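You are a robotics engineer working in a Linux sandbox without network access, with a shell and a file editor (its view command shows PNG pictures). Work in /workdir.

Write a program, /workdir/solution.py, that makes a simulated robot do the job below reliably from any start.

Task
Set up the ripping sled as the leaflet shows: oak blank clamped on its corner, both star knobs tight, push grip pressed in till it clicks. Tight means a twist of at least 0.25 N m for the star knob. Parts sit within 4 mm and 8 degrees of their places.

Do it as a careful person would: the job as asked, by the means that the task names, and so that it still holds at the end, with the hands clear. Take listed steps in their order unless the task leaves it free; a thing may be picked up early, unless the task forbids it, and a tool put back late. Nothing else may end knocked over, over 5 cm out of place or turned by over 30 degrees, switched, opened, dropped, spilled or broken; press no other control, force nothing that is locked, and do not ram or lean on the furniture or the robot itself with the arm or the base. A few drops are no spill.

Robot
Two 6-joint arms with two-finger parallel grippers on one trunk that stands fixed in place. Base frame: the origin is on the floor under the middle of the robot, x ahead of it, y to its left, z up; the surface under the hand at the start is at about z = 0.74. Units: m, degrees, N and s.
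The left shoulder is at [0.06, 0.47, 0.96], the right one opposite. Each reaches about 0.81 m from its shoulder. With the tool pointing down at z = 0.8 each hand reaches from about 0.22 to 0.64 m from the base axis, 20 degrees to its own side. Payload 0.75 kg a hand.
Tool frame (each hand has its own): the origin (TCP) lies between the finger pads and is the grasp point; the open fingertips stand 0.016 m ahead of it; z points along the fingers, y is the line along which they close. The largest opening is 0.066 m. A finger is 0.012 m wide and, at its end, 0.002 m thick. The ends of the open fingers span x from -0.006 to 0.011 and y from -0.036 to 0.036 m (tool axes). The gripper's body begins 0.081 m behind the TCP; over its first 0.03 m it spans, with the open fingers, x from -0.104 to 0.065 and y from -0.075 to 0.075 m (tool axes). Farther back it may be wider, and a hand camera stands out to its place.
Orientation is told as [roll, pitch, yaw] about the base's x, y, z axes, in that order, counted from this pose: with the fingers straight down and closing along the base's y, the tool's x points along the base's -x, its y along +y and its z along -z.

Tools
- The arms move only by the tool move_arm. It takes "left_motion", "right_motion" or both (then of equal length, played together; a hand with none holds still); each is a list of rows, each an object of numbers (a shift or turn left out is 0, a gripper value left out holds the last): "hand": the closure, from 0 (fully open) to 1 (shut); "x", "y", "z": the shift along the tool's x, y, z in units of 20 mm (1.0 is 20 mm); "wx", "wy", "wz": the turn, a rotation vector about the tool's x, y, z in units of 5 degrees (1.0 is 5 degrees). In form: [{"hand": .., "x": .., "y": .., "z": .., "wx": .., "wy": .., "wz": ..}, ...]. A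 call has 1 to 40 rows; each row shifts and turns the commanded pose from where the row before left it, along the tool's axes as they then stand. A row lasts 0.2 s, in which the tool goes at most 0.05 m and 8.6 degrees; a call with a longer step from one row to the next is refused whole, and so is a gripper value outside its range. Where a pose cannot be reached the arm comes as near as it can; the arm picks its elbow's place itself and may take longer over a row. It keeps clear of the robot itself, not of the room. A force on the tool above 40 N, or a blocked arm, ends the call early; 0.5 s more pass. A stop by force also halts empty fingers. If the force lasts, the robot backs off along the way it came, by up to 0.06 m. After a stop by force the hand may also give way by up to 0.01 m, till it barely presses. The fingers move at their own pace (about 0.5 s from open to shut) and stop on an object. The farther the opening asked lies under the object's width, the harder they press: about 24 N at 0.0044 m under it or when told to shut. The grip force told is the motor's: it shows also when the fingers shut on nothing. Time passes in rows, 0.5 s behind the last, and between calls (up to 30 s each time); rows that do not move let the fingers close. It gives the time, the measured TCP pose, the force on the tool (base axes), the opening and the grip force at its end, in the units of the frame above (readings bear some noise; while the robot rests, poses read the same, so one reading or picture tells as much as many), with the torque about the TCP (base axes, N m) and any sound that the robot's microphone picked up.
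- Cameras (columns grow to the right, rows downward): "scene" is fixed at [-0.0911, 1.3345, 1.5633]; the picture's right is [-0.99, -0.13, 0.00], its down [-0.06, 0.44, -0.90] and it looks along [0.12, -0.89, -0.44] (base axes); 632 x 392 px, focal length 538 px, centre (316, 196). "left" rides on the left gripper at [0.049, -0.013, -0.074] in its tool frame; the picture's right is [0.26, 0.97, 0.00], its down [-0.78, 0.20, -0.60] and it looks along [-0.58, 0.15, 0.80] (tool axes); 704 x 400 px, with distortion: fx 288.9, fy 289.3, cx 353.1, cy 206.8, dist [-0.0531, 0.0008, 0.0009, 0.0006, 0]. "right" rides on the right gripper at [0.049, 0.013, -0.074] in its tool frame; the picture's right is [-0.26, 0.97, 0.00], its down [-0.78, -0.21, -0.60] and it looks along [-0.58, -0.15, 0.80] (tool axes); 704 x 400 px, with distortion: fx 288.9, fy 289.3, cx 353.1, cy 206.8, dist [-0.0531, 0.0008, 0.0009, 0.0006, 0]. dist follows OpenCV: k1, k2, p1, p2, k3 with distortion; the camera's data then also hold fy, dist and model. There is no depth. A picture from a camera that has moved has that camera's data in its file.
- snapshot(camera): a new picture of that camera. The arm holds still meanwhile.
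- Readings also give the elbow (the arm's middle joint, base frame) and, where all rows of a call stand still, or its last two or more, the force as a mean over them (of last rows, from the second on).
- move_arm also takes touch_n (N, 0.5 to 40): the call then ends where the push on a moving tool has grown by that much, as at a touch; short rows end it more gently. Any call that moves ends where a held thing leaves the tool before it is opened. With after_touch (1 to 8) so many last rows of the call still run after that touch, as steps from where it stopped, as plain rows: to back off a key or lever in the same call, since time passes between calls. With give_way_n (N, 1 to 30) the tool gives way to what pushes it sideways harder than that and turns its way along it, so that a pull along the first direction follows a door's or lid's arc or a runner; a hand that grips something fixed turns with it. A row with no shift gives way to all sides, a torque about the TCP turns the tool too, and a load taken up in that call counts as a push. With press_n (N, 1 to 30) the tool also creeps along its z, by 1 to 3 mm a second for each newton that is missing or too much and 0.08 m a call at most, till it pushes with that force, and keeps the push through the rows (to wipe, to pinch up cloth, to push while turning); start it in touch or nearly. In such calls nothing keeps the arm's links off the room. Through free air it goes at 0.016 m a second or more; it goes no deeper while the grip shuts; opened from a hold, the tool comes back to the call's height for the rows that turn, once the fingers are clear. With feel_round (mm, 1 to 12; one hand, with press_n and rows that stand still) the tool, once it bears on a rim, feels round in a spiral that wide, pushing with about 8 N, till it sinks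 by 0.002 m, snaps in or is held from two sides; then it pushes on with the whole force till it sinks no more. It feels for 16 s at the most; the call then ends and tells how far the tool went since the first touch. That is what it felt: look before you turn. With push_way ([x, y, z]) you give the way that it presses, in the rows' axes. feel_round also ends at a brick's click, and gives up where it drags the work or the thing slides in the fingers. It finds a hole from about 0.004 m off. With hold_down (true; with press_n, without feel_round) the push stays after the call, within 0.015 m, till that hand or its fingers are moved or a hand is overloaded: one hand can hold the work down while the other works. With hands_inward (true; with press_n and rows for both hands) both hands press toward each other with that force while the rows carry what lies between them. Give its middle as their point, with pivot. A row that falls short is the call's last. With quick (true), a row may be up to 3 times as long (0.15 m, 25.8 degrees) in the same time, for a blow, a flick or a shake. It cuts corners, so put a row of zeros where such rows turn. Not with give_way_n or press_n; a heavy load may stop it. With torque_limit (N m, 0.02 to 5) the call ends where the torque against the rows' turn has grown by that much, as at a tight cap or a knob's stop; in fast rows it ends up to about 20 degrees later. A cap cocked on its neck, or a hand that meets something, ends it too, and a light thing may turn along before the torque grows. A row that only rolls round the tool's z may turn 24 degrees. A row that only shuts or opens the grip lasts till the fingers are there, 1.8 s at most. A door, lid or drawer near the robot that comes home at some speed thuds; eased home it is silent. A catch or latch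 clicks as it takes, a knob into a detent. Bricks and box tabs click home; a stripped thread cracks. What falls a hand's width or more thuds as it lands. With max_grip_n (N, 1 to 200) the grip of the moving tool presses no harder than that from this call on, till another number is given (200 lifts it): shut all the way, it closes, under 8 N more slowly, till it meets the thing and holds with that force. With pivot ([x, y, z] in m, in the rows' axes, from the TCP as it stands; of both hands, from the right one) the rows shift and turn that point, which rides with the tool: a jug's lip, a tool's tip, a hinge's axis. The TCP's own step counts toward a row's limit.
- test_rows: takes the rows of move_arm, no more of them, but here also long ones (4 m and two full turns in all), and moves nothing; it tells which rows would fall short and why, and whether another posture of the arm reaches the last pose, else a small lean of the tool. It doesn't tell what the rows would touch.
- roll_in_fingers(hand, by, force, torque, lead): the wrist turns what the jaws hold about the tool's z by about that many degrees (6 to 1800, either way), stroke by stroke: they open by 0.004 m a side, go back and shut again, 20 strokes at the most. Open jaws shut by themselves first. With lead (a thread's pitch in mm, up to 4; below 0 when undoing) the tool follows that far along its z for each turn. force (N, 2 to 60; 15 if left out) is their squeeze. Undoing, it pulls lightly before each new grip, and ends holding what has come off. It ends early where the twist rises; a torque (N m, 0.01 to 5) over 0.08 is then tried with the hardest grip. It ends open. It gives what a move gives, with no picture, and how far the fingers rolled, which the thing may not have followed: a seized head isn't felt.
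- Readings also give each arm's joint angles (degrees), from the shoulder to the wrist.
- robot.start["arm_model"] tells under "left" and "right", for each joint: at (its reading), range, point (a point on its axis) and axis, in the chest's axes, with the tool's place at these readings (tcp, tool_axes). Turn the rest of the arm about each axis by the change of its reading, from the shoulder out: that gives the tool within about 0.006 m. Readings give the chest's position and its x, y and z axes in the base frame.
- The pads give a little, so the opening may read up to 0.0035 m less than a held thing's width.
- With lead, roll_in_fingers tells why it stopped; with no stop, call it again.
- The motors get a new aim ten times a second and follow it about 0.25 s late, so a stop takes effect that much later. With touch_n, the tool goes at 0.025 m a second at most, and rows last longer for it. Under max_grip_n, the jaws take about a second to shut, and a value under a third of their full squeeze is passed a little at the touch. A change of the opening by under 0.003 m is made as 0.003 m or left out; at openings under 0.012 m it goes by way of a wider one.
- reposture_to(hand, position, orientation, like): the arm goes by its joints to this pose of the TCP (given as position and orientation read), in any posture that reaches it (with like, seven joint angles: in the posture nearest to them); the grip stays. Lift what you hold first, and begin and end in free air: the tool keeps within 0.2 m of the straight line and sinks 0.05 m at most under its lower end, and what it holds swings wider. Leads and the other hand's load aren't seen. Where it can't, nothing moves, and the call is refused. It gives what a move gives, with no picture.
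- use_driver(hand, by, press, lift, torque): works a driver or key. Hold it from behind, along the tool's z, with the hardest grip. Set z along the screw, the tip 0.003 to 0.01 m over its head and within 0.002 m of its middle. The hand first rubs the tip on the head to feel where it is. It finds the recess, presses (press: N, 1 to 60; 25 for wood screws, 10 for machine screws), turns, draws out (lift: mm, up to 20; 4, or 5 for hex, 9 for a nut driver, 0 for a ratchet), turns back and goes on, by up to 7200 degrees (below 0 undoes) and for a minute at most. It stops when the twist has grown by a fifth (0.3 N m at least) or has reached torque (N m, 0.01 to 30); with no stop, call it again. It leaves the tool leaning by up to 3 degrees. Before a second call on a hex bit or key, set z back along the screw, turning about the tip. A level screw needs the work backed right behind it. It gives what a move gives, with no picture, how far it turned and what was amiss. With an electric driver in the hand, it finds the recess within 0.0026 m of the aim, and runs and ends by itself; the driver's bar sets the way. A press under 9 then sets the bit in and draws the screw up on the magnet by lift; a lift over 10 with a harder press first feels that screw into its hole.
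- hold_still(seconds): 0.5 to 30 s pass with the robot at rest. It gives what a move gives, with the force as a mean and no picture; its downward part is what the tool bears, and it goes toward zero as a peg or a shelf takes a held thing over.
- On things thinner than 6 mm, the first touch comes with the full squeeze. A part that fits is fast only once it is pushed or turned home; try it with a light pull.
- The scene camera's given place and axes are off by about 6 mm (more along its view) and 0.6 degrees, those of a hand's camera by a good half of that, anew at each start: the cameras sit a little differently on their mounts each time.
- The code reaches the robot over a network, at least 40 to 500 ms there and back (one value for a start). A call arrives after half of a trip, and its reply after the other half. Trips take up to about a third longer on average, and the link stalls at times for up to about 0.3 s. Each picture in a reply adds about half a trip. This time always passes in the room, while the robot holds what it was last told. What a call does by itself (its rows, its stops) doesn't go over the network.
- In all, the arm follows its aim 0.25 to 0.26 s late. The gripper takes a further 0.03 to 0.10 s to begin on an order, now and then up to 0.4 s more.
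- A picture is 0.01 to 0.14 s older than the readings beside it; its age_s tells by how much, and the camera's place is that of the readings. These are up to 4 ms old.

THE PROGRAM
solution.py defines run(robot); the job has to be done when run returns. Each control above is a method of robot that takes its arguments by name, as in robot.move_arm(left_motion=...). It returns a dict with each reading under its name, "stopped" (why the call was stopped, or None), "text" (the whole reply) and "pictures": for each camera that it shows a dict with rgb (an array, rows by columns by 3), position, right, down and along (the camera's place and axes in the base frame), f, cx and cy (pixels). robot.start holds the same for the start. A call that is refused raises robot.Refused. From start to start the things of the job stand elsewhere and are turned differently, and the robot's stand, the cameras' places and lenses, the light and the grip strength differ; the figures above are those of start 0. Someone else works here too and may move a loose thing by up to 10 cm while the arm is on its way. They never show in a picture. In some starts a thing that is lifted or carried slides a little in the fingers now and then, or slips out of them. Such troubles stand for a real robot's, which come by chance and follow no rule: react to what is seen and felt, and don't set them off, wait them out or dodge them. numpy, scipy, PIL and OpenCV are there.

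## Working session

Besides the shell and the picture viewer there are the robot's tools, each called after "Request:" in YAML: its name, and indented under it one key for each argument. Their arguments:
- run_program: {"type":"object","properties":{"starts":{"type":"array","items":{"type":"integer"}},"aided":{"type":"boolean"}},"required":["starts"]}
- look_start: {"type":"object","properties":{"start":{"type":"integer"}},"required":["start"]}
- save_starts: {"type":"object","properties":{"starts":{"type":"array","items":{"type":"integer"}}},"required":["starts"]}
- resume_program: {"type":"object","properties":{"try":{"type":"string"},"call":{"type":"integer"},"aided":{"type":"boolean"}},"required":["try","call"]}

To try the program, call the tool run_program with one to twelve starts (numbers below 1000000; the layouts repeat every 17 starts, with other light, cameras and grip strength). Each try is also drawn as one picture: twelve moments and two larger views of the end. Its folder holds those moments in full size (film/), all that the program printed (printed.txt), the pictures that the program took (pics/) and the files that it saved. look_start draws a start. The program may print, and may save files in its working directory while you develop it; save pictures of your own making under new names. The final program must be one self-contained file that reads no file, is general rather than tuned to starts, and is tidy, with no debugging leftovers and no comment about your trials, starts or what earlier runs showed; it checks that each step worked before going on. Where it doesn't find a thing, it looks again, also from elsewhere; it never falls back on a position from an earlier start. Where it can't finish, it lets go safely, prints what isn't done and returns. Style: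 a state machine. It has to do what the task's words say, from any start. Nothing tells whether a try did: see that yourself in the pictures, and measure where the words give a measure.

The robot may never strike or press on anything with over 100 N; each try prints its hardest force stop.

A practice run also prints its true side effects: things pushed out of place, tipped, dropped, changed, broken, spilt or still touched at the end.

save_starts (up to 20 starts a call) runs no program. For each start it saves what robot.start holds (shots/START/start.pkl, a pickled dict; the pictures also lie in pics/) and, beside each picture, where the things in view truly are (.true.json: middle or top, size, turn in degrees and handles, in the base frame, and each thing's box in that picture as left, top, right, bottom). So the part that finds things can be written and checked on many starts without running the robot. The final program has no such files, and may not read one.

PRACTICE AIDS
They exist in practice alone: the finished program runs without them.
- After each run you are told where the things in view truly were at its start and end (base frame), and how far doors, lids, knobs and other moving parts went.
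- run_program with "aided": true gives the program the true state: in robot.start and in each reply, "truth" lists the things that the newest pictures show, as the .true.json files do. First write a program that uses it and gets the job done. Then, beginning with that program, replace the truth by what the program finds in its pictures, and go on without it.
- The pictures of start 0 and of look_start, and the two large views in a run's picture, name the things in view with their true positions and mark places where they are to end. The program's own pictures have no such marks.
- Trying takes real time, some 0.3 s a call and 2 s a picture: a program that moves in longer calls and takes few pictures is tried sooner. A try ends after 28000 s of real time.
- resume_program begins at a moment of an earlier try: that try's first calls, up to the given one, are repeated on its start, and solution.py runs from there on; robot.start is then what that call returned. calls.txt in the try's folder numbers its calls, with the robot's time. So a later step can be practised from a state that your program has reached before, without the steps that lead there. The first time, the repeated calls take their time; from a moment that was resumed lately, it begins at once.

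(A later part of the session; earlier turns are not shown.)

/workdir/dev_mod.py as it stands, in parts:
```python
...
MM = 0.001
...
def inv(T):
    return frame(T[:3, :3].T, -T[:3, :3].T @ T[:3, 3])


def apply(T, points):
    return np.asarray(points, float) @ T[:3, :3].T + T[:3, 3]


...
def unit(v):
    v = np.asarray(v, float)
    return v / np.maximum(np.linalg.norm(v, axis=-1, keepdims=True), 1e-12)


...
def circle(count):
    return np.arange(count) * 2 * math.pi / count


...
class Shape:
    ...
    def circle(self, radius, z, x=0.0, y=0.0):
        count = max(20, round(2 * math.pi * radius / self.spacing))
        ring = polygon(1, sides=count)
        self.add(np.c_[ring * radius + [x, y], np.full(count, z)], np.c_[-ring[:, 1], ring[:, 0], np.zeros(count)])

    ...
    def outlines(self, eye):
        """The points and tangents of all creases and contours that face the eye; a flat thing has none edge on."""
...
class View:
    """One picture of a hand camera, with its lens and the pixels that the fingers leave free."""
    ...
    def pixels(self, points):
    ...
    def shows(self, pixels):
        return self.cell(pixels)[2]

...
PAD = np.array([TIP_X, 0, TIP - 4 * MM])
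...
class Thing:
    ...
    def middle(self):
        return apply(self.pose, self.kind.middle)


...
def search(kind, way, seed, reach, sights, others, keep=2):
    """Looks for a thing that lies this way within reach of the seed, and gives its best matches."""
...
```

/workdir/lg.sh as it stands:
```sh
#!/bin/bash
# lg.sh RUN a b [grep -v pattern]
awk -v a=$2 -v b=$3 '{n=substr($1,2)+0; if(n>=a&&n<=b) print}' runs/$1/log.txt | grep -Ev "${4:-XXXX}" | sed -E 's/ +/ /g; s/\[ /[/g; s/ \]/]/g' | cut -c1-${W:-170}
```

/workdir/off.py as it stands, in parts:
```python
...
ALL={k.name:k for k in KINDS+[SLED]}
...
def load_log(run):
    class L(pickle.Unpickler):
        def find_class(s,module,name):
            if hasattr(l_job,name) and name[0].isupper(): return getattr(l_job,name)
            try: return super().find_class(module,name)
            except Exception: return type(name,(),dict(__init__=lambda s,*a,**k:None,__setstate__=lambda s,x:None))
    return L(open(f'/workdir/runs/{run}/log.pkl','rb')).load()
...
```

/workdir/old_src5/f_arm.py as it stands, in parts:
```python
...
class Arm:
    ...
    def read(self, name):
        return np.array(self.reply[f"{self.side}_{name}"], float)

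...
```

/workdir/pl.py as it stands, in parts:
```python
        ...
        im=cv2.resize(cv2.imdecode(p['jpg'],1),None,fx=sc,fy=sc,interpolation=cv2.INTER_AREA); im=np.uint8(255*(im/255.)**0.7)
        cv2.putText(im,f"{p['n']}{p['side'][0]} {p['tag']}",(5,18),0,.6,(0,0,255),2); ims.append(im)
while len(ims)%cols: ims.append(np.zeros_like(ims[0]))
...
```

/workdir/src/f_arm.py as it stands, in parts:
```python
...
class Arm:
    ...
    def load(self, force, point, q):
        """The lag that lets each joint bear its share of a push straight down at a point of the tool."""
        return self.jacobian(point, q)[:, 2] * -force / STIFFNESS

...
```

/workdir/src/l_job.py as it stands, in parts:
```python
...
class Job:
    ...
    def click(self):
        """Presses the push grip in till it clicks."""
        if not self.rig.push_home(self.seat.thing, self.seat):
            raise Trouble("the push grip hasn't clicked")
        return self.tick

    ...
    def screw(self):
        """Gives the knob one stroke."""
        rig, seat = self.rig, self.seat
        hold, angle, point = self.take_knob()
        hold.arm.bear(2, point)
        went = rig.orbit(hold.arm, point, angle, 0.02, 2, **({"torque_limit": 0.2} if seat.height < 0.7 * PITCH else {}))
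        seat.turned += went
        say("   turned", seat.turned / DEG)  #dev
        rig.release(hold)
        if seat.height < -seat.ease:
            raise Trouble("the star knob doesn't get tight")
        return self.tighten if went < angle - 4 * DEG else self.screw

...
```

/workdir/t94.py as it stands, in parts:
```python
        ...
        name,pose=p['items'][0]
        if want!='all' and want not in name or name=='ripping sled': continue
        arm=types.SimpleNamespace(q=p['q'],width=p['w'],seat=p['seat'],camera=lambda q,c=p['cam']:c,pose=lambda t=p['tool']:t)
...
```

```bash
cd /workdir; W=200 ./lg.sh 055_start197 560 641 | grep -E "PLAN|behold|TROUBLE|locate|exam|grip|DONE"; cat t55.py | head -30; cat > po.py <<'EOF'
"""po.py RUN n1,n2.. cols scale [x0 y0 x1 y1]: dev-log pictures with the fitted outline"""
from off import *
import types
log=load_log(sys.argv[1]); ns=[int(x) for x in sys.argv[2].split(',')]; cols=int(sys.argv[3]); sc=float(sys.argv[4]); box=list(map(int,sys.argv[5:9])) or [0,0,704,400]; ims=[]
for p in log['pics']:
    if p['n'] in ns:
        im=cv2.imdecode(p['jpg'],1); v=View(dict(p['meta'],rgb=im[...,::-1])); im=np.uint8(255*(im/255.)**0.7)
        im=cv2.resize(im[box[1]:box[3],box[0]:box[2]],None,fx=sc,fy=sc,interpolation=cv2.INTER_CUBIC)
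        for (name,pose),col in zip(p['items'],[(0,255,0),(255,0,0),(0,255,255)]):
            sh=ALL[name].shape; sh.flat=False; T=inv(p['cam'])@pose; pts,_=sh.outlines(inv(T)[:3,3]); at=v.pixels(apply(T,pts))
            for u in at[v.shows(at)]: cv2.circle(im,tuple(np.int32((u-box[:2]+.5)*sc)),1,col,-1)
        cv2.putText(im,f"{p['n']}{p['side'][0]} {p['tag']}",(5,18),0,.6,(0,0,255),2); ims.append(im)
while len(ims)%cols: ims.append(np.zeros_like(ims[0]))
cv2.imwrite('v/a.png',np.vstack([np.hstack(ims[i:i+cols]) for i in range(0,len(ims),cols)]))
EOF
./py po.py 055_start197 641,643,677,682,684,716,721,723,751 3 2.2 220 60 490 260
```

```text
[563] DONE clamp bar
[563] PLAN washer [337.3 -255.4 754.7] right tilt 17 > 18 pad [0. 0. 1.] cost 1.48 to [503.8 -40.2 827.4]
[566] locate washer 0.96 0.83 104 [-0.3 0.2 0.1 0. -0. 0.]
[569] locate washer 0.79 0.70 208 [-0. 0.1 0. 0. -0. 0.]
[571] grip 22.90 of 24.00 tool moved [0.5 -0. -0.1 0. 0.2 -0.5]
[574] behold washer 0.89 77 [0.9 0.2 0.1 0. 0. -0.] [0.89, 0.89, 0.84, 0.86]
[576] behold washer 0.90 78 [0. 0. -0.1 0. 0.8 0.] [0.9, 0.9, 0.87, 0.79]
[589] behold washer 0.93 71 [0. -0. -0. 0.1 -0.1 0.] [0.93, 0.93, 0.91, 0.81]
[595] DONE washer
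[595] PLAN washer [379.8 -249.7 753.] right tilt 6 > 48 pad [3.7 -0. 5.1] cost 14.24 to [502.3 100.2 827.3]
[598] locate washer 0.83 0.71 104 [0.2 0.1 -0.5 -0.4 -0.9 -0.2]
[598] PLAN washer [379.7 -249.9 752.5] right tilt 21 > 60 pad [2.7 0.7 5.8] cost 15.94 to [502.3 100.2 827.3]
[601] locate washer 0.65 0.54 104 [-0.3 0. 0.6 -1. -4.9 -0.5]
[604] locate washer 0.65 0.54 104 [-0.1 -0. 0.1 -0.1 -0.1 -0.]
[611] grip 21.20 of 24.00 tool moved [-1.3 0.7 0.8 -0.3 0.7 -0.2]
[612] TROUBLE stopped in row 4 (right hand): the held thing left the tool; the commanded pose is now the measured one 
[628] examined 0.7852433 0.87 [389.2 -236.7 746.7] lying 0 up [-0. 0. 1.]
[628] locate washer 0.91 0.82 312 [-0. 0. 4.4 0.5 0.6 -0.]
[628] PLAN washer [389.2 -236.7 746.7] right tilt 42 > 42 pad [0.6 2.2 3.] cost 12.78 to [502.3 100.2 827.3]
[631] locate washer 0.97 0.84 104 [-0.2 0.3 4.6 0.6 0.4 0.]
[634] locate washer 0.73 0.55 190 [-0. -0. 0.2 -0.2 0.5 -0.]
[636] grip 22.60 of 24.00 tool moved [-0.2 -1. 0.1 -0.1 -0.1 -0.3]
[639] behold washer 0.67 73 [1. 0.1 0.7 1.1 2.7 -0.9] [0.67, 0.65, 0.69]
[641] behold washer 0.71 76 [0.8 0.3 -0.1 0.5 -4.8 -0.3] [0.71, 0.71, 0.57]
from off import *
run=sys.argv[1]; a,b=map(int,sys.argv[2:4]); log=load_log(run)
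for c in log['calls']:
    if a<=c['n']<=b:
        r=c['reply']; s=c['side']
        print(c['n'],c['tag'],s,'pos',(c['pose'][:3,3]/MM).round(),'tilt',tl(c['pose']),'q',(c['q']/DEG).round(),'slack',((c['aim']-c['q']+c['sag'])/DEG).round(1),'F',np.round(r[s+'_wrist_force'],0),(r.get('stopped') or '')[:60],r.get('heard') or '')
```

View /workdir/v/a.png

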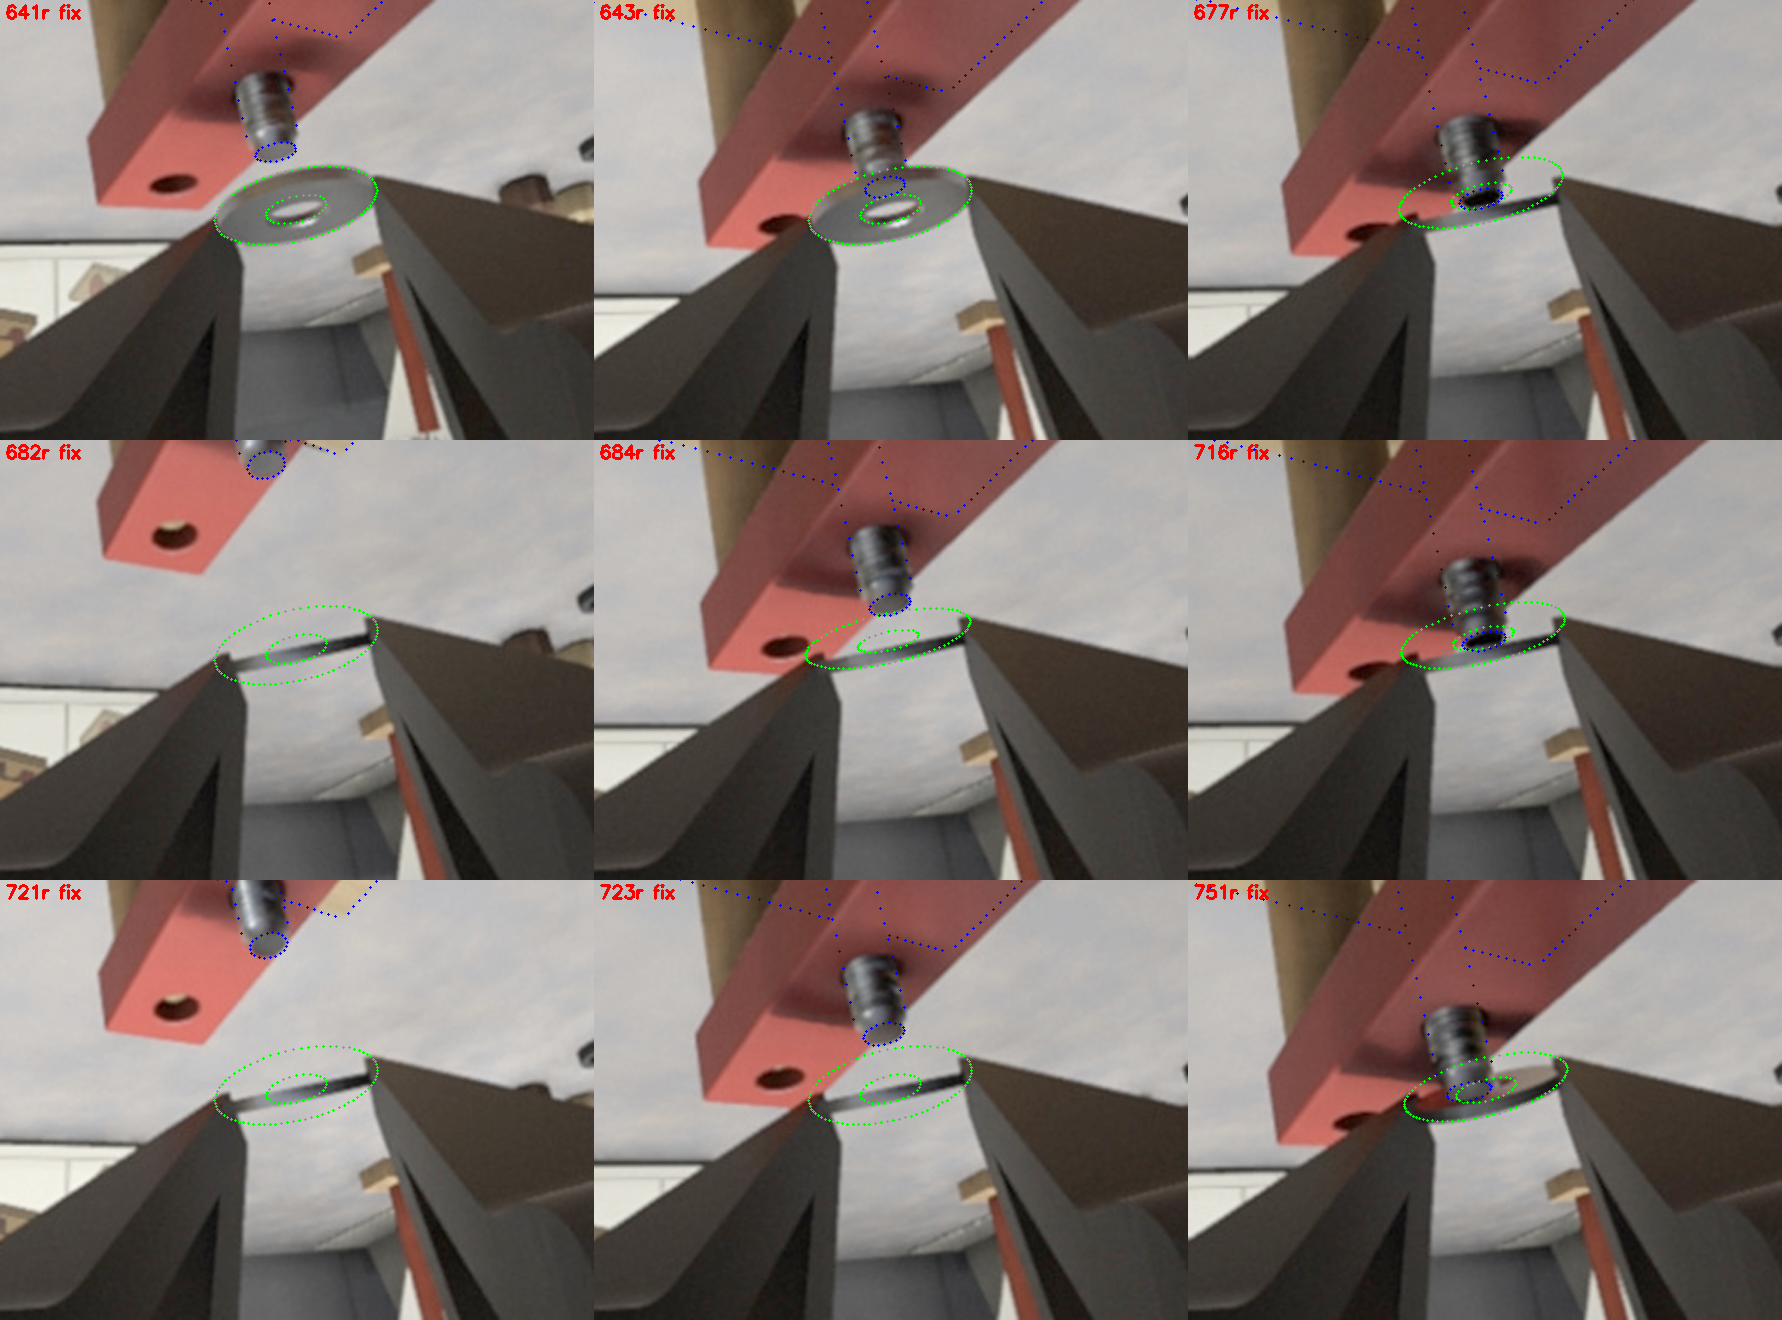

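```bash
cd /workdir; ./py po.py 055_start199 272,274,314,319,323,364,410,459,495,502,504,527 4 1.5 200 20 520 300; W=200 ./lg.sh 055_start199 255 269 | grep -E "PLAN|locate"; echo; cat runs/0[3-5]*/log.txt | grep -E "behold washer|SLID washer" | awk '{print $4}' | sort -n | awk '{b=int($1*20)/20; c[b]++} END {for (k in c) print k, c[k]}' | sort -n
```

```text
[259] PLAN heel post [387.7 -246.9 776.9] right tilt 24 > 24 pad [0. 0. 28.] cost 1.13 to [481.3 4.8 746.9]
[263] locate heel post 0.63 0.56 215 [-0.6 1.1 -0.1 0.2 -0.1 0.]
[266] locate heel post 0.57 0.50 417 [0.6 -0.4 0.2 0.3 -0.4 0.]

0 7
0.3 3
0.45 1
0.55 2
0.6 7
0.65 8
0.7 27
0.75 44
0.8 51
0.85 129
0.9 231
0.95 158
```

View /workdir/v/a.png

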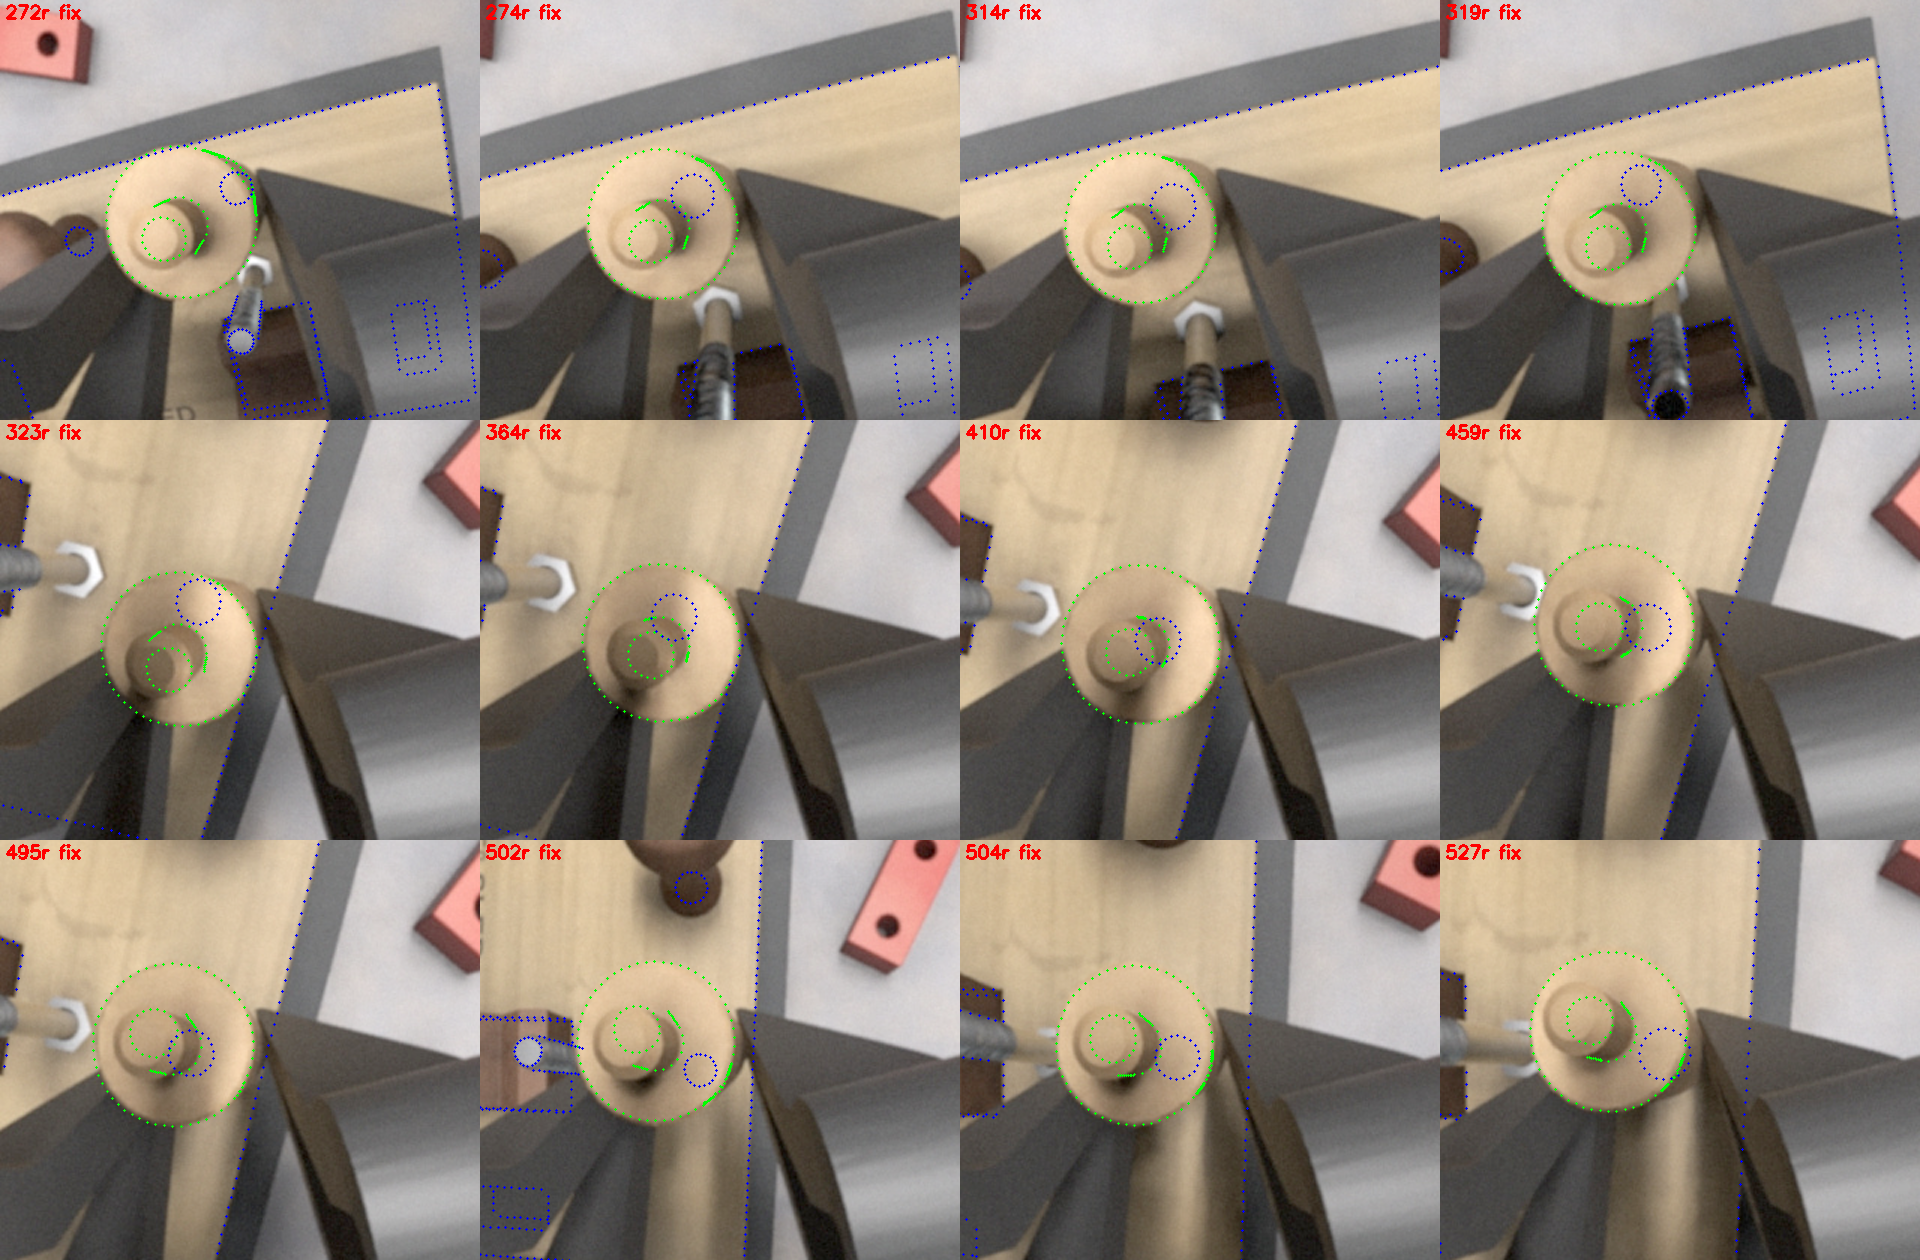

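```bash
cd /workdir; ls runs/*/log.pkl | wc -l; cat > t96.py <<'EOF'
from off import *
import glob,re
rows=[]
for f in sorted(glob.glob('runs/0[345]*/log.pkl')):
    run=f.split('/')[1]
    try: log=load_log(run)
    except Exception as e: continue
    lines={}
    for l in log['text']:
        if ' behold ' in l or ' SLID ' in l: lines[int(l[1:l.index(']')])]=l
    grips=[int(l[1:l.index(']')]) for l in log['text'] if re.search(r'\] +grip \d',l)]
    for p in log['pics']:
        if p['n'] not in lines or not p['items'] or p['items'][0][0]=='ripping sled': continue
        name,pose=p['items'][0]; T=inv(p['tool'])@pose; k=ALL[name]
        if name in('heel post','push grip','star knob','washer'):
            a=T[:3,2]; o=T[:3,3]+a*((PAD-T[:3,3])@a)
            view=math.degrees(math.acos(abs(pose[:3,2]@unit(p['cam'][:3,3]-apply(pose,k.middle)))))
            rows.append((name,run,p['n'],max([g for g in grips if g<=p['n']]+[0]),view,math.degrees(math.asin(a[1])),(o[1]-PAD[1])/MM,float(lines[p['n']].split(name)[1].split()[0])))
        else:
            j=np.abs(T[1,:3]).argmax(); ang=math.degrees(math.acos(min(1,abs(T[1,j]))))
            q=apply(inv(T),PAD); rows.append((name,run,p['n'],max([g for g in grips if g<=p['n']]+[0]),0,ang,(q[j]-k.middle[j])/MM*np.sign(T[1,j]),float(lines[p['n']].split(name)[1].split()[0])))
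    del log
pickle.dump(rows,open('v/inhand.pkl','wb'))
for name in ALL:
    r=np.array([x[4:] for x in rows if x[0]==name])
    if not len(r): continue
    for lo,hi in ((0,12),(12,20),(20,35),(35,91)):
        s=r[(r[:,0]>=lo)&(r[:,0]<hi)]
        if len(s): print(name,lo,hi,len(s),'ang rms %.2f p95 %.2f max %.1f | y rms %.2f p95 %.2f max %.1f'%(np.sqrt((s[:,1]**2).mean()),np.percentile(abs(s[:,1]),95),abs(s[:,1]).max(),np.sqrt((s[:,2]**2).mean()),np.percentile(abs(s[:,2]),95),abs(s[:,2]).max()))
EOF
time ./py t96.py
```

```text
118
blank 0 12 161 ang rms 1.15 p95 2.02 max 3.2 | y rms 0.36 p95 0.74 max 1.1
clamp bar 0 12 277 ang rms 1.30 p95 2.54 max 3.5 | y rms 0.30 p95 0.61 max 1.1
vee block 0 12 216 ang rms 0.50 p95 1.01 max 2.0 | y rms 0.22 p95 0.44 max 0.8
end stop 0 12 233 ang rms 1.36 p95 2.64 max 3.1 | y rms 0.45 p95 1.22 max 1.5
heel post 0 12 69 ang rms 4.51 p95 8.04 max 9.8 | y rms 2.56 p95 4.92 max 6.2
heel post 12 20 85 ang rms 0.42 p95 0.77 max 1.5 | y rms 0.17 p95 0.28 max 0.8
heel post 20 35 74 ang rms 0.62 p95 1.40 max 1.6 | y rms 0.15 p95 0.22 max 0.6
heel post 35 91 6 ang rms 0.24 p95 0.40 max 0.4 | y rms 0.15 p95 0.20 max 0.2
push grip 0 12 3 ang rms 0.13 p95 0.20 max 0.2 | y rms 0.28 p95 0.34 max 0.3
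push grip 12 20 29 ang rms 2.95 p95 6.48 max 6.8 | y rms 0.34 p95 0.77 max 1.1
push grip 20 35 46 ang rms 0.39 p95 0.63 max 1.3 | y rms 0.26 p95 0.51 max 1.0
push grip 35 91 48 ang rms 0.52 p95 1.27 max 1.8 | y rms 0.13 p95 0.26 max 0.4
star knob 0 12 11 ang rms 1.40 p95 2.34 max 2.4 | y rms 0.22 p95 0.34 max 0.3
star knob 12 20 11 ang rms 1.87 p95 2.91 max 3.3 | y rms 0.30 p95 0.43 max 0.4
star knob 20 35 37 ang rms 0.53 p95 0.92 max 1.5 | y rms 0.19 p95 0.40 max 0.5
star knob 35 91 86 ang rms 0.47 p95 1.03 max 1.2 | y rms 0.20 p95 0.56 max 0.7
washer 0 12 257 ang rms 2.06 p95 4.13 max 4.8 | y rms 0.18 p95 0.36 max 0.8
washer 12 20 150 ang rms 1.52 p95 3.30 max 3.5 | y rms 0.28 p95 0.50 max 0.8
washer 20 35 224 ang rms 2.32 p95 3.07 max 5.1 | y rms 0.24 p95 0.61 max 0.8
washer 35 91 37 ang rms 1.47 p95 2.31 max 2.4 | y rms 0.38 p95 0.74 max 0.8
real	0m3.335s
user	0m1.711s
sys	0m0.467s
```

```bash
cd /workdir; cat > t97.py <<'EOF'
import pickle,re,numpy as np,collections
rows=pickle.load(open('v/inhand.pkl','rb')); G=collections.defaultdict(list)
for r in rows:
    if r[0] in('heel post','push grip','washer'): G[r[0],r[1],r[3]].append(r)
out=[]
for (name,run,g),rs in G.items():
    text=open(f'runs/{run}/log.txt').read().split('\n'); a,b=rs[0][2],rs[-1][2]
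    seg=[l for l in text if l.startswith('[') and a<=int(l[1:l.index(']')])<=b]
    if not any('INSERT' in l for l in seg): continue
    out.append((name,round(rs[0][4]),run,a,sum('NOT IN' in l for l in seg),sum('REDIP' in l for l in seg),sum('felt [' in l for l in seg),round(max(abs(r[5]) for r in rs),1)))
for name in ('heel post','push grip','washer'):
    for lo,hi in ((0,12),(12,17),(17,25),(25,40),(40,50),(50,91)):
        s=[o for o in out if o[0]==name and lo<=o[1]<hi]
        if s: print(name,lo,hi,len(s),'with NOT IN',sum(o[4]>0 for o in s),'redip',sum(o[5]>0 for o in s),'felt',sum(o[6]>0 for o in s))
for o in sorted(out):
    if o[4] or o[7]>3 and o[0]!='washer': print(o)
EOF
./py t97.py; grep -n "GAZE\|^PAD\|CAMERA\|def mount\|seat" src/d_hand.py src/f_arm.py | head -20; cat src/d_hand.py
```

```text
heel post 0 12 14 with NOT IN 2 redip 1 felt 3
heel post 12 17 14 with NOT IN 0 redip 1 felt 0
heel post 17 25 22 with NOT IN 0 redip 3 felt 0
heel post 25 40 16 with NOT IN 0 redip 0 felt 2
heel post 50 91 1 with NOT IN 0 redip 0 felt 0
push grip 12 17 3 with NOT IN 0 redip 1 felt 0
push grip 17 25 11 with NOT IN 2 redip 1 felt 2
push grip 25 40 10 with NOT IN 0 redip 1 felt 1
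push grip 50 91 9 with NOT IN 1 redip 2 felt 1
washer 0 12 18 with NOT IN 1 redip 0 felt 0
washer 12 17 17 with NOT IN 2 redip 0 felt 0
washer 17 25 19 with NOT IN 2 redip 2 felt 0
washer 25 40 20 with NOT IN 2 redip 1 felt 0
washer 50 91 5 with NOT IN 1 redip 1 felt 0
('heel post', 8, '044_start165', 286, 0, 0, 0, 3.4)
('heel post', 9, '055_start199', 272, 5, 10, 6, 7.9)
('heel post', 10, '037_start154', 298, 1, 0, 1, 9.8)
('push grip', 18, '040_start164', 224, 1, 0, 1, 6.8)
('push grip', 18, '044_start170', 284, 1, 2, 1, 3.1)
('push grip', 19, '055_start198', 233, 0, 0, 0, 5.8)
('push grip', 88, '044_start170', 239, 1, 0, 1, 0.5)
('washer', 8, '037_start153', 572, 73, 0, 0, 4.8)
('washer', 15, '037_start157', 573, 4, 0, 0, 0.7)
('washer', 15, '040_start161', 550, 47, 0, 0, 3.5)
('washer', 17, '052_start184', 579, 1, 2, 0, 2.0)
('washer', 17, '053_start184', 579, 1, 0, 0, 4.2)
('washer', 31, '054_start192', 519, 1, 0, 0, 4.3)
('washer', 33, '051_start192', 525, 1, 2, 0, 5.1)
('washer', 71, '055_start197', 639, 2, 5, 0, 2.4)
src/d_hand.py:9:PAD = np.array([TIP_X, 0, TIP - 4 * MM])
src/f_arm.py:12:# How far an arm may truly be from its readings: its stand's shift and tilt, its joints' zeros, its camera's seat.
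src/f_arm.py:76:        self.seat = inv(self.chain(self.q)) @ frame(axes, picture["position"])
src/f_arm.py:120:        return self.pose(q, errors) @ self.seat @ nudge(errors[11:])
src/f_arm.py:294:        self.view.free, self.view.fields = free_pixels(self.view, self.arm.seat, self.width), {}
from c_view import *


# ---------------------------------------------------------------- the gripper

OPEN = 0.0661
TIP = 0.016
TIP_X = 0.0036
PAD = np.array([TIP_X, 0, TIP - 4 * MM])
# A finger's corners in millimetres: x, distance out from its pad, z.
FINGER_EDGES = [((-1.3, -0.3, 16.0), (8.4, -0.3, 16.0)), ((-1.3, -0.3, 16.0), (-22.9, 6.0, -43.3)),
                ((8.4, 2.3, 16.0), (17.3, 21.4, -28.3)), ((2.4, 1.8, -1.7), (-12.8, 6.0, -43.3)),
                ((2.4, 1.8, -1.7), (9.5, 5.5, -38.3))]
FINGER_BLADE = [(-1.3, -0.3, 16), (8.4, -0.3, 16), (8.4, 2.3, 16), (-1.3, 2.3, 16), (19, 5, -34), (18.5, 24, -34),
                (-30, 8, -62), (-20, 30, -62), (16, 8, -62), (16, 34, -62)]
FINGER_ROOT = [(x, y, z) for y in (6, 28) for x, z in ((19, -34), (27, -42), (28, -51), (22, -58), (14, -70), (-10, -70))]


def on_fingers(corners, width):
    """The corners on both fingers at this opening, in the tool's frame."""
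    points = np.array(corners, float) * MM + [0, width / 2, 0]
    return points, points * [1, -1, 1]


def finger_shape(width):
    shape = Shape(1.5 * MM)
    for edge in FINGER_EDGES:
        for a, b in on_fingers(edge, width):
            shape.line(a, b)
    return shape


def free_pixels(view, mount, width):
    """Marks the pixels that the fingers don't cover."""
    free = np.ones(view.free.shape, np.uint8)
    share = np.linspace(0, 1, 9)[:, None, None, None]
    for corners in (FINGER_BLADE, FINGER_ROOT):
        for points in on_fingers(corners, width):
            seen = apply(inv(mount), (points[:, None] * share + points[None] * (1 - share)).reshape(-1, 3))
            seen = seen[np.hypot(seen[:, 0], seen[:, 1]) < 2 * seen[:, 2]]
            if len(seen):
                cv2.fillConvexPoly(free, cv2.convexHull(np.rint(view.pixels(seen)).astype(np.int32)), 0)
    return cv2.erode(free, np.ones((5, 5), np.uint8))


def find_mount(views, width, told):
    """Where the camera truly sits in the tool's frame, from the fingers' edges in its pictures."""
    shape = finger_shape(width)
    across, along = np.arange(-10, 10.1, 2) * MM, np.arange(-24, 24.1, 3) * MM
    motions = np.array([shift(*told[:3, :3] @ (x, y, z)) for x in across for y in across for z in along])
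    scores = sum(scan(view, shape, inv(told), motions, 9, 100) for view in views)
    sights = [(view, told, []) for view in views]
    best = max((fit(sights, shape, np.eye(4), spread(8, 8, 8, 0.5, 0.5, 0.5), (5, 3, 2, 1.2, 0.8, 0.8), motion)
                for motion in peaks(scores, motions, 5, 3 * MM)), key=lambda match: match.score)
    return inv(best.pose) @ told, best.score
```

```bash
cd /workdir; grep -E "behold washer 0\.[0-5]" runs/0[3-5]*/log.txt | cut -c1-150; python - <<'EOF'
import glob,re,numpy as np
r=[]
for f in sorted(glob.glob('/workdir/runs/0[345]*/log.txt')):
    L=open(f).read().split('\n'); last=''
    for i,l in enumerate(L):
        if 'behold' in l or 'SLID' in l: last=l
        if re.search(r'\] +IN \[',l) and 'washer' in last:
            v=[float(x) for x in re.search(r'IN \[([^\]]*)\]',l).group(1).split()]
            nxt=next((x for x in L[i:] if 'DONE' in x or 'TROUBLE' in x),'')
            r.append((round(np.hypot(v[0],v[1]),1),v[2],'DONE' in nxt,f.split('/')[3],l[:6]))
print(len(r)); print(sorted(r)[-10:]); print([x for x in r if not x[2]])
EOF
for x in 040_start164:224 044_start170:284 055_start198:233; do W=170 ./lg.sh ${x%:*} $((${x#*:}-14)) $((${x#*:}+40)) | grep -E "PLAN|behold|SLID| IN " | head -8; echo; done
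```

```text
runs/037_start155/log.txt:[532]    behold washer 0.59 66 [-0.2 -0.5 -0.1 -0.8  0.8 -0.1] [0.59, 0.59, 0.53, 0.48]
runs/040_start161/log.txt:[1346]    behold washer 0.56 58 [-0.2 -0.4 -0.1  0.   0.7  0.1] [0.56, 0.55, 0.51, 0.54]
runs/044_start167/log.txt:[589]    behold washer 0.49 77 [-0.5  0.1  0.   0.   1.3  0. ] [0.49, 0.47, 0.46, 0.49]
runs/055_start195/log.txt:[587]    behold washer 0.00 0 [0. 0. 0. 0. 0. 0.] [0.0]
runs/055_start195/log.txt:[591]    behold washer 0.00 0 [0. 0. 0. 0. 0. 0.] [0.0]
runs/055_start195/log.txt:[593]    behold washer 0.00 0 [0. 0. 0. 0. 0. 0.] [0.0]
runs/055_start195/log.txt:[607]    behold washer 0.00 0 [0. 0. 0. 0. 0. 0.] [0.0]
runs/055_start197/log.txt:[677]    behold washer 0.31 70 [ 1.9 -0.   1.1 -0.   4.9 -0. ] [0.31]
runs/055_start197/log.txt:[682]    behold washer 0.00 0 [0. 0. 0. 0. 0. 0.] [0.0]
runs/055_start197/log.txt:[684]    behold washer 0.34 75 [ 1.5 -0.1  0.5 -1.1  8.7  0.8] [0.34]
runs/055_start197/log.txt:[716]    behold washer 0.30 80 [ 1.7  0.2  0.9 -0.3  6.8  0.4] [0.3]
runs/055_start197/log.txt:[721]    behold washer 0.00 0 [0. 0. 0. 0. 0. 0.] [0.0]
runs/055_start197/log.txt:[723]    behold washer 0.00 0 [0. 0. 0. 0. 0. 0.] [0.0]
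74
[(np.float64(0.9), 2.1, True, '040_start163', '[539] '), (np.float64(0.9), 3.7, True, '047_start185', '[589] '), (np.float64(0.9), 5.5, True, '037_start154', '[607] '), (np.float64(0.9), 5.7, True, '040_start162', '[619] '), (np.float64(1.0), 2.4, True, '055_start200', '[629] '), (np.float64(1.0), 3.9, True, '044_start170', '[627] '), (np.float64(1.1), -0.3, True, '032_start146', '[1076]'), (np.float64(1.2), 3.1, True, '047_start187', '[547] '), (np.float64(1.3), 4.3, True, '055_start199', '[753] '), (np.float64(5.5), 6.3, False, '055_start197', '[751] ')]
[(np.float64(5.5), 6.3, False, '055_start197', '[751] ')]
[210] PLAN push grip [601.6 -323.3 751.7] right tilt 35 > 48 pad [0. 0. 61.] cost 4.80 to [526. -130.7 745.2]
[224] behold push grip 0.52 39 [0.8 -0.2 0.3 0.6 0.9 0.7] [0.52, 0.52, 0.51, 0.67]
[226] behold push grip 0.49 28 [0.4 -0. 0. 0.6 3.2 0.6] [0.49, 0.66, 0.56, 0.49]
[236] behold push grip 0.60 44 [0.3 0.4 -0.6 1.7 -0.1 1.8] [0.6, 0.6, 0.52, 0.46]
[236] NOT IN [2.1 1.5 13.2] [2.5 -1.1 -0.3]
[240] behold push grip 0.83 39 [0.4 -0.3 -1.6 2.5 -0.3 2.9] [0.83, 0.83, 0.47, 0.77]
[242] behold push grip 0.87 40 [-0.1 0.2 0.7 0.3 -0.6 0.3] [0.87, 0.87, 0.72, 0.87]
[257] behold push grip 0.86 38 [0.1 -0. -0.8 -0.1 0.2 -0.1] [0.86, 0.86, 0.66, 0.61]

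[273] PLAN push grip [300.8 -224.8 756.1] right tilt 35 > 48 pad [0. 0. 61.] cost 4.80 to [476.6 -23.7 749.5]
[284] behold push grip 0.84 46 [0.3 0.2 -0.6 0.3 0.1 0.3] [0.84, 0.84, 0.59, 0.93]
[286] behold push grip 0.83 46 [0.1 0.1 -0.2 0. 0.1 -0.] [0.83, 0.83, 0.79, 0.6]

[221] PLAN push grip [601.6 -325.2 750.7] right tilt 35 > 48 pad [0. 0. 61.] cost 4.80 to [524.5 -130.9 744.1]
[233] behold push grip 0.82 49 [-0.4 0.1 -0. -3.1 0.3 -3.4] [0.82, 0.69, 0.82, 0.3]
[235] behold push grip 0.78 49 [-0.1 -0.1 0.1 -0.2 -0.1 -0.2] [0.78, 0.78, 0.78, 0.69]
[248] behold push grip 0.84 46 [-0. -0.1 -0. -0.6 0.3 -0.7] [0.84, 0.84, 0.73, 0.77]
[248] IN [0.4 0.3 1.4] [0. -0.1 0.] enough 6.50
[267] PLAN heel post [519.5 -462.1 771.2] right tilt 0 > 0 pad [0. 0. 28.] cost 0.00 to [531.1 -200.5 744.]
```

```bash
cd /workdir; W=190 ./lg.sh 055_start195 540 640 | grep -E "PLAN|behold| IN |SEATED|grip "; grep -h "PLAN washer" runs/0[45]*/log.txt | awk '{for(i=1;i<=NF;i++) if($i=="tilt") print $(i+1), $(i+2), $(i+3)}' | sort -n | uniq -c | sort -k4n | awk '{printf "%s:%s%s%s  ", $1,$2,$3,$4}'
```

```text
[547] grip 21.30 of 24.00 tool moved [1.7 -0.6 1.4 -0.5 0.5 -0.1]
[550] behold washer 0.88 73 [-1.3 0.2 -1. 0.8 -0.7 0.1] [0.88, 0.67, 0.91, 0.81]
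[552] behold washer 0.87 72 [0. 0. -0. 0.5 0. 0.1] [0.87, 0.87, 0.74, 0.78]
[566] behold washer 0.92 72 [0. 0. -0.1 0.3 0.4 0.1] [0.92, 0.92, 0.74, 0.78]
[566] IN [-0.2 0.2 6.] [0.1 1.1 0.4] enough 7.74
[572] SEATED? washer 0.96 95 [0.3 -0. 0. -0. 0. 0.] free 0.96 [0.3 -0. 0.3 -0.1 0.4 -0.]
[572] PLAN washer [385.2 -257.1 754.4] right tilt 46 > 48 pad [-1.7 1. 3.2] cost 7.68 to [503.9 99.3 827.1]
[575] PLAN washer [385. -256.9 753.9] right tilt 48 > 48 pad [-1.4 1.4 3.2] cost 8.90 to [503.9 99.3 827.1]
[584] grip 22.70 of 24.00 tool moved [1.1 -0.7 0.8 0.1 -0.1 0.]
[587] behold washer 0.00 0 [0. 0. 0. 0. 0. 0.] [0.0]
[591] behold washer 0.00 0 [0. 0. 0. 0. 0. 0.] [0.0]
[593] behold washer 0.00 0 [0. 0. 0. 0. 0. 0.] [0.0]
[607] behold washer 0.00 0 [0. 0. 0. 0. 0. 0.] [0.0]
[607] IN [-0. 0.3 4.8] [0.3 0.5 -0.2] enough 6.50
[613] SEATED? washer 0.83 94 [-0.4 -0.3 0. -0.1 0. -0.] free 0.83 [-0.5 -0.3 -0.1 -0.7 0.4 0.]
[613] PLAN star knob [332.7 -311.1 751.3] right tilt 18 > 18 pad [-0. 0. 18.] cost 0.87 to [505.5 -40.4 828.7]
[623] grip 36.80 of 38.50 tool moved [-0.6 1. 1.1 0.5 -0.2 0.3]
[626] behold star knob 0.66 182 [-0.3 0.3 -0.3 -1. 1. 0.3] [0.66, 0.66, 0.64, 0.63]
[628] behold star knob 0.67 182 [0.1 -0. -0.2 0.2 0.1 -0.3] [0.67, 0.67, 0.6, 0.66]
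1:0~0  1:3~0  2:2>0  2:3>0  3:1>0  4:0>0  1:2>6  1:4>6  1:5~6  1:7>6  3:5>6  1:9>11  1:11>12  1:13>12  1:9>12  2:10>12  3:12~12  4:12>12  1:15>18  1:16>18  5:17>18  1:19>20  1:21>24  1:24>24  2:22>24  3:23>24  1:22>26  1:28>30  1:30>30  2:29>30  1:34>36  1:35>36  1:36>36  1:34>42  1:43>42  4:41>42  7:42>42  1:29>48  1:35>48  1:42>48  1:45>48  1:48>48  1:6>48  1:7>48  2:46>48  1:21>60  
```

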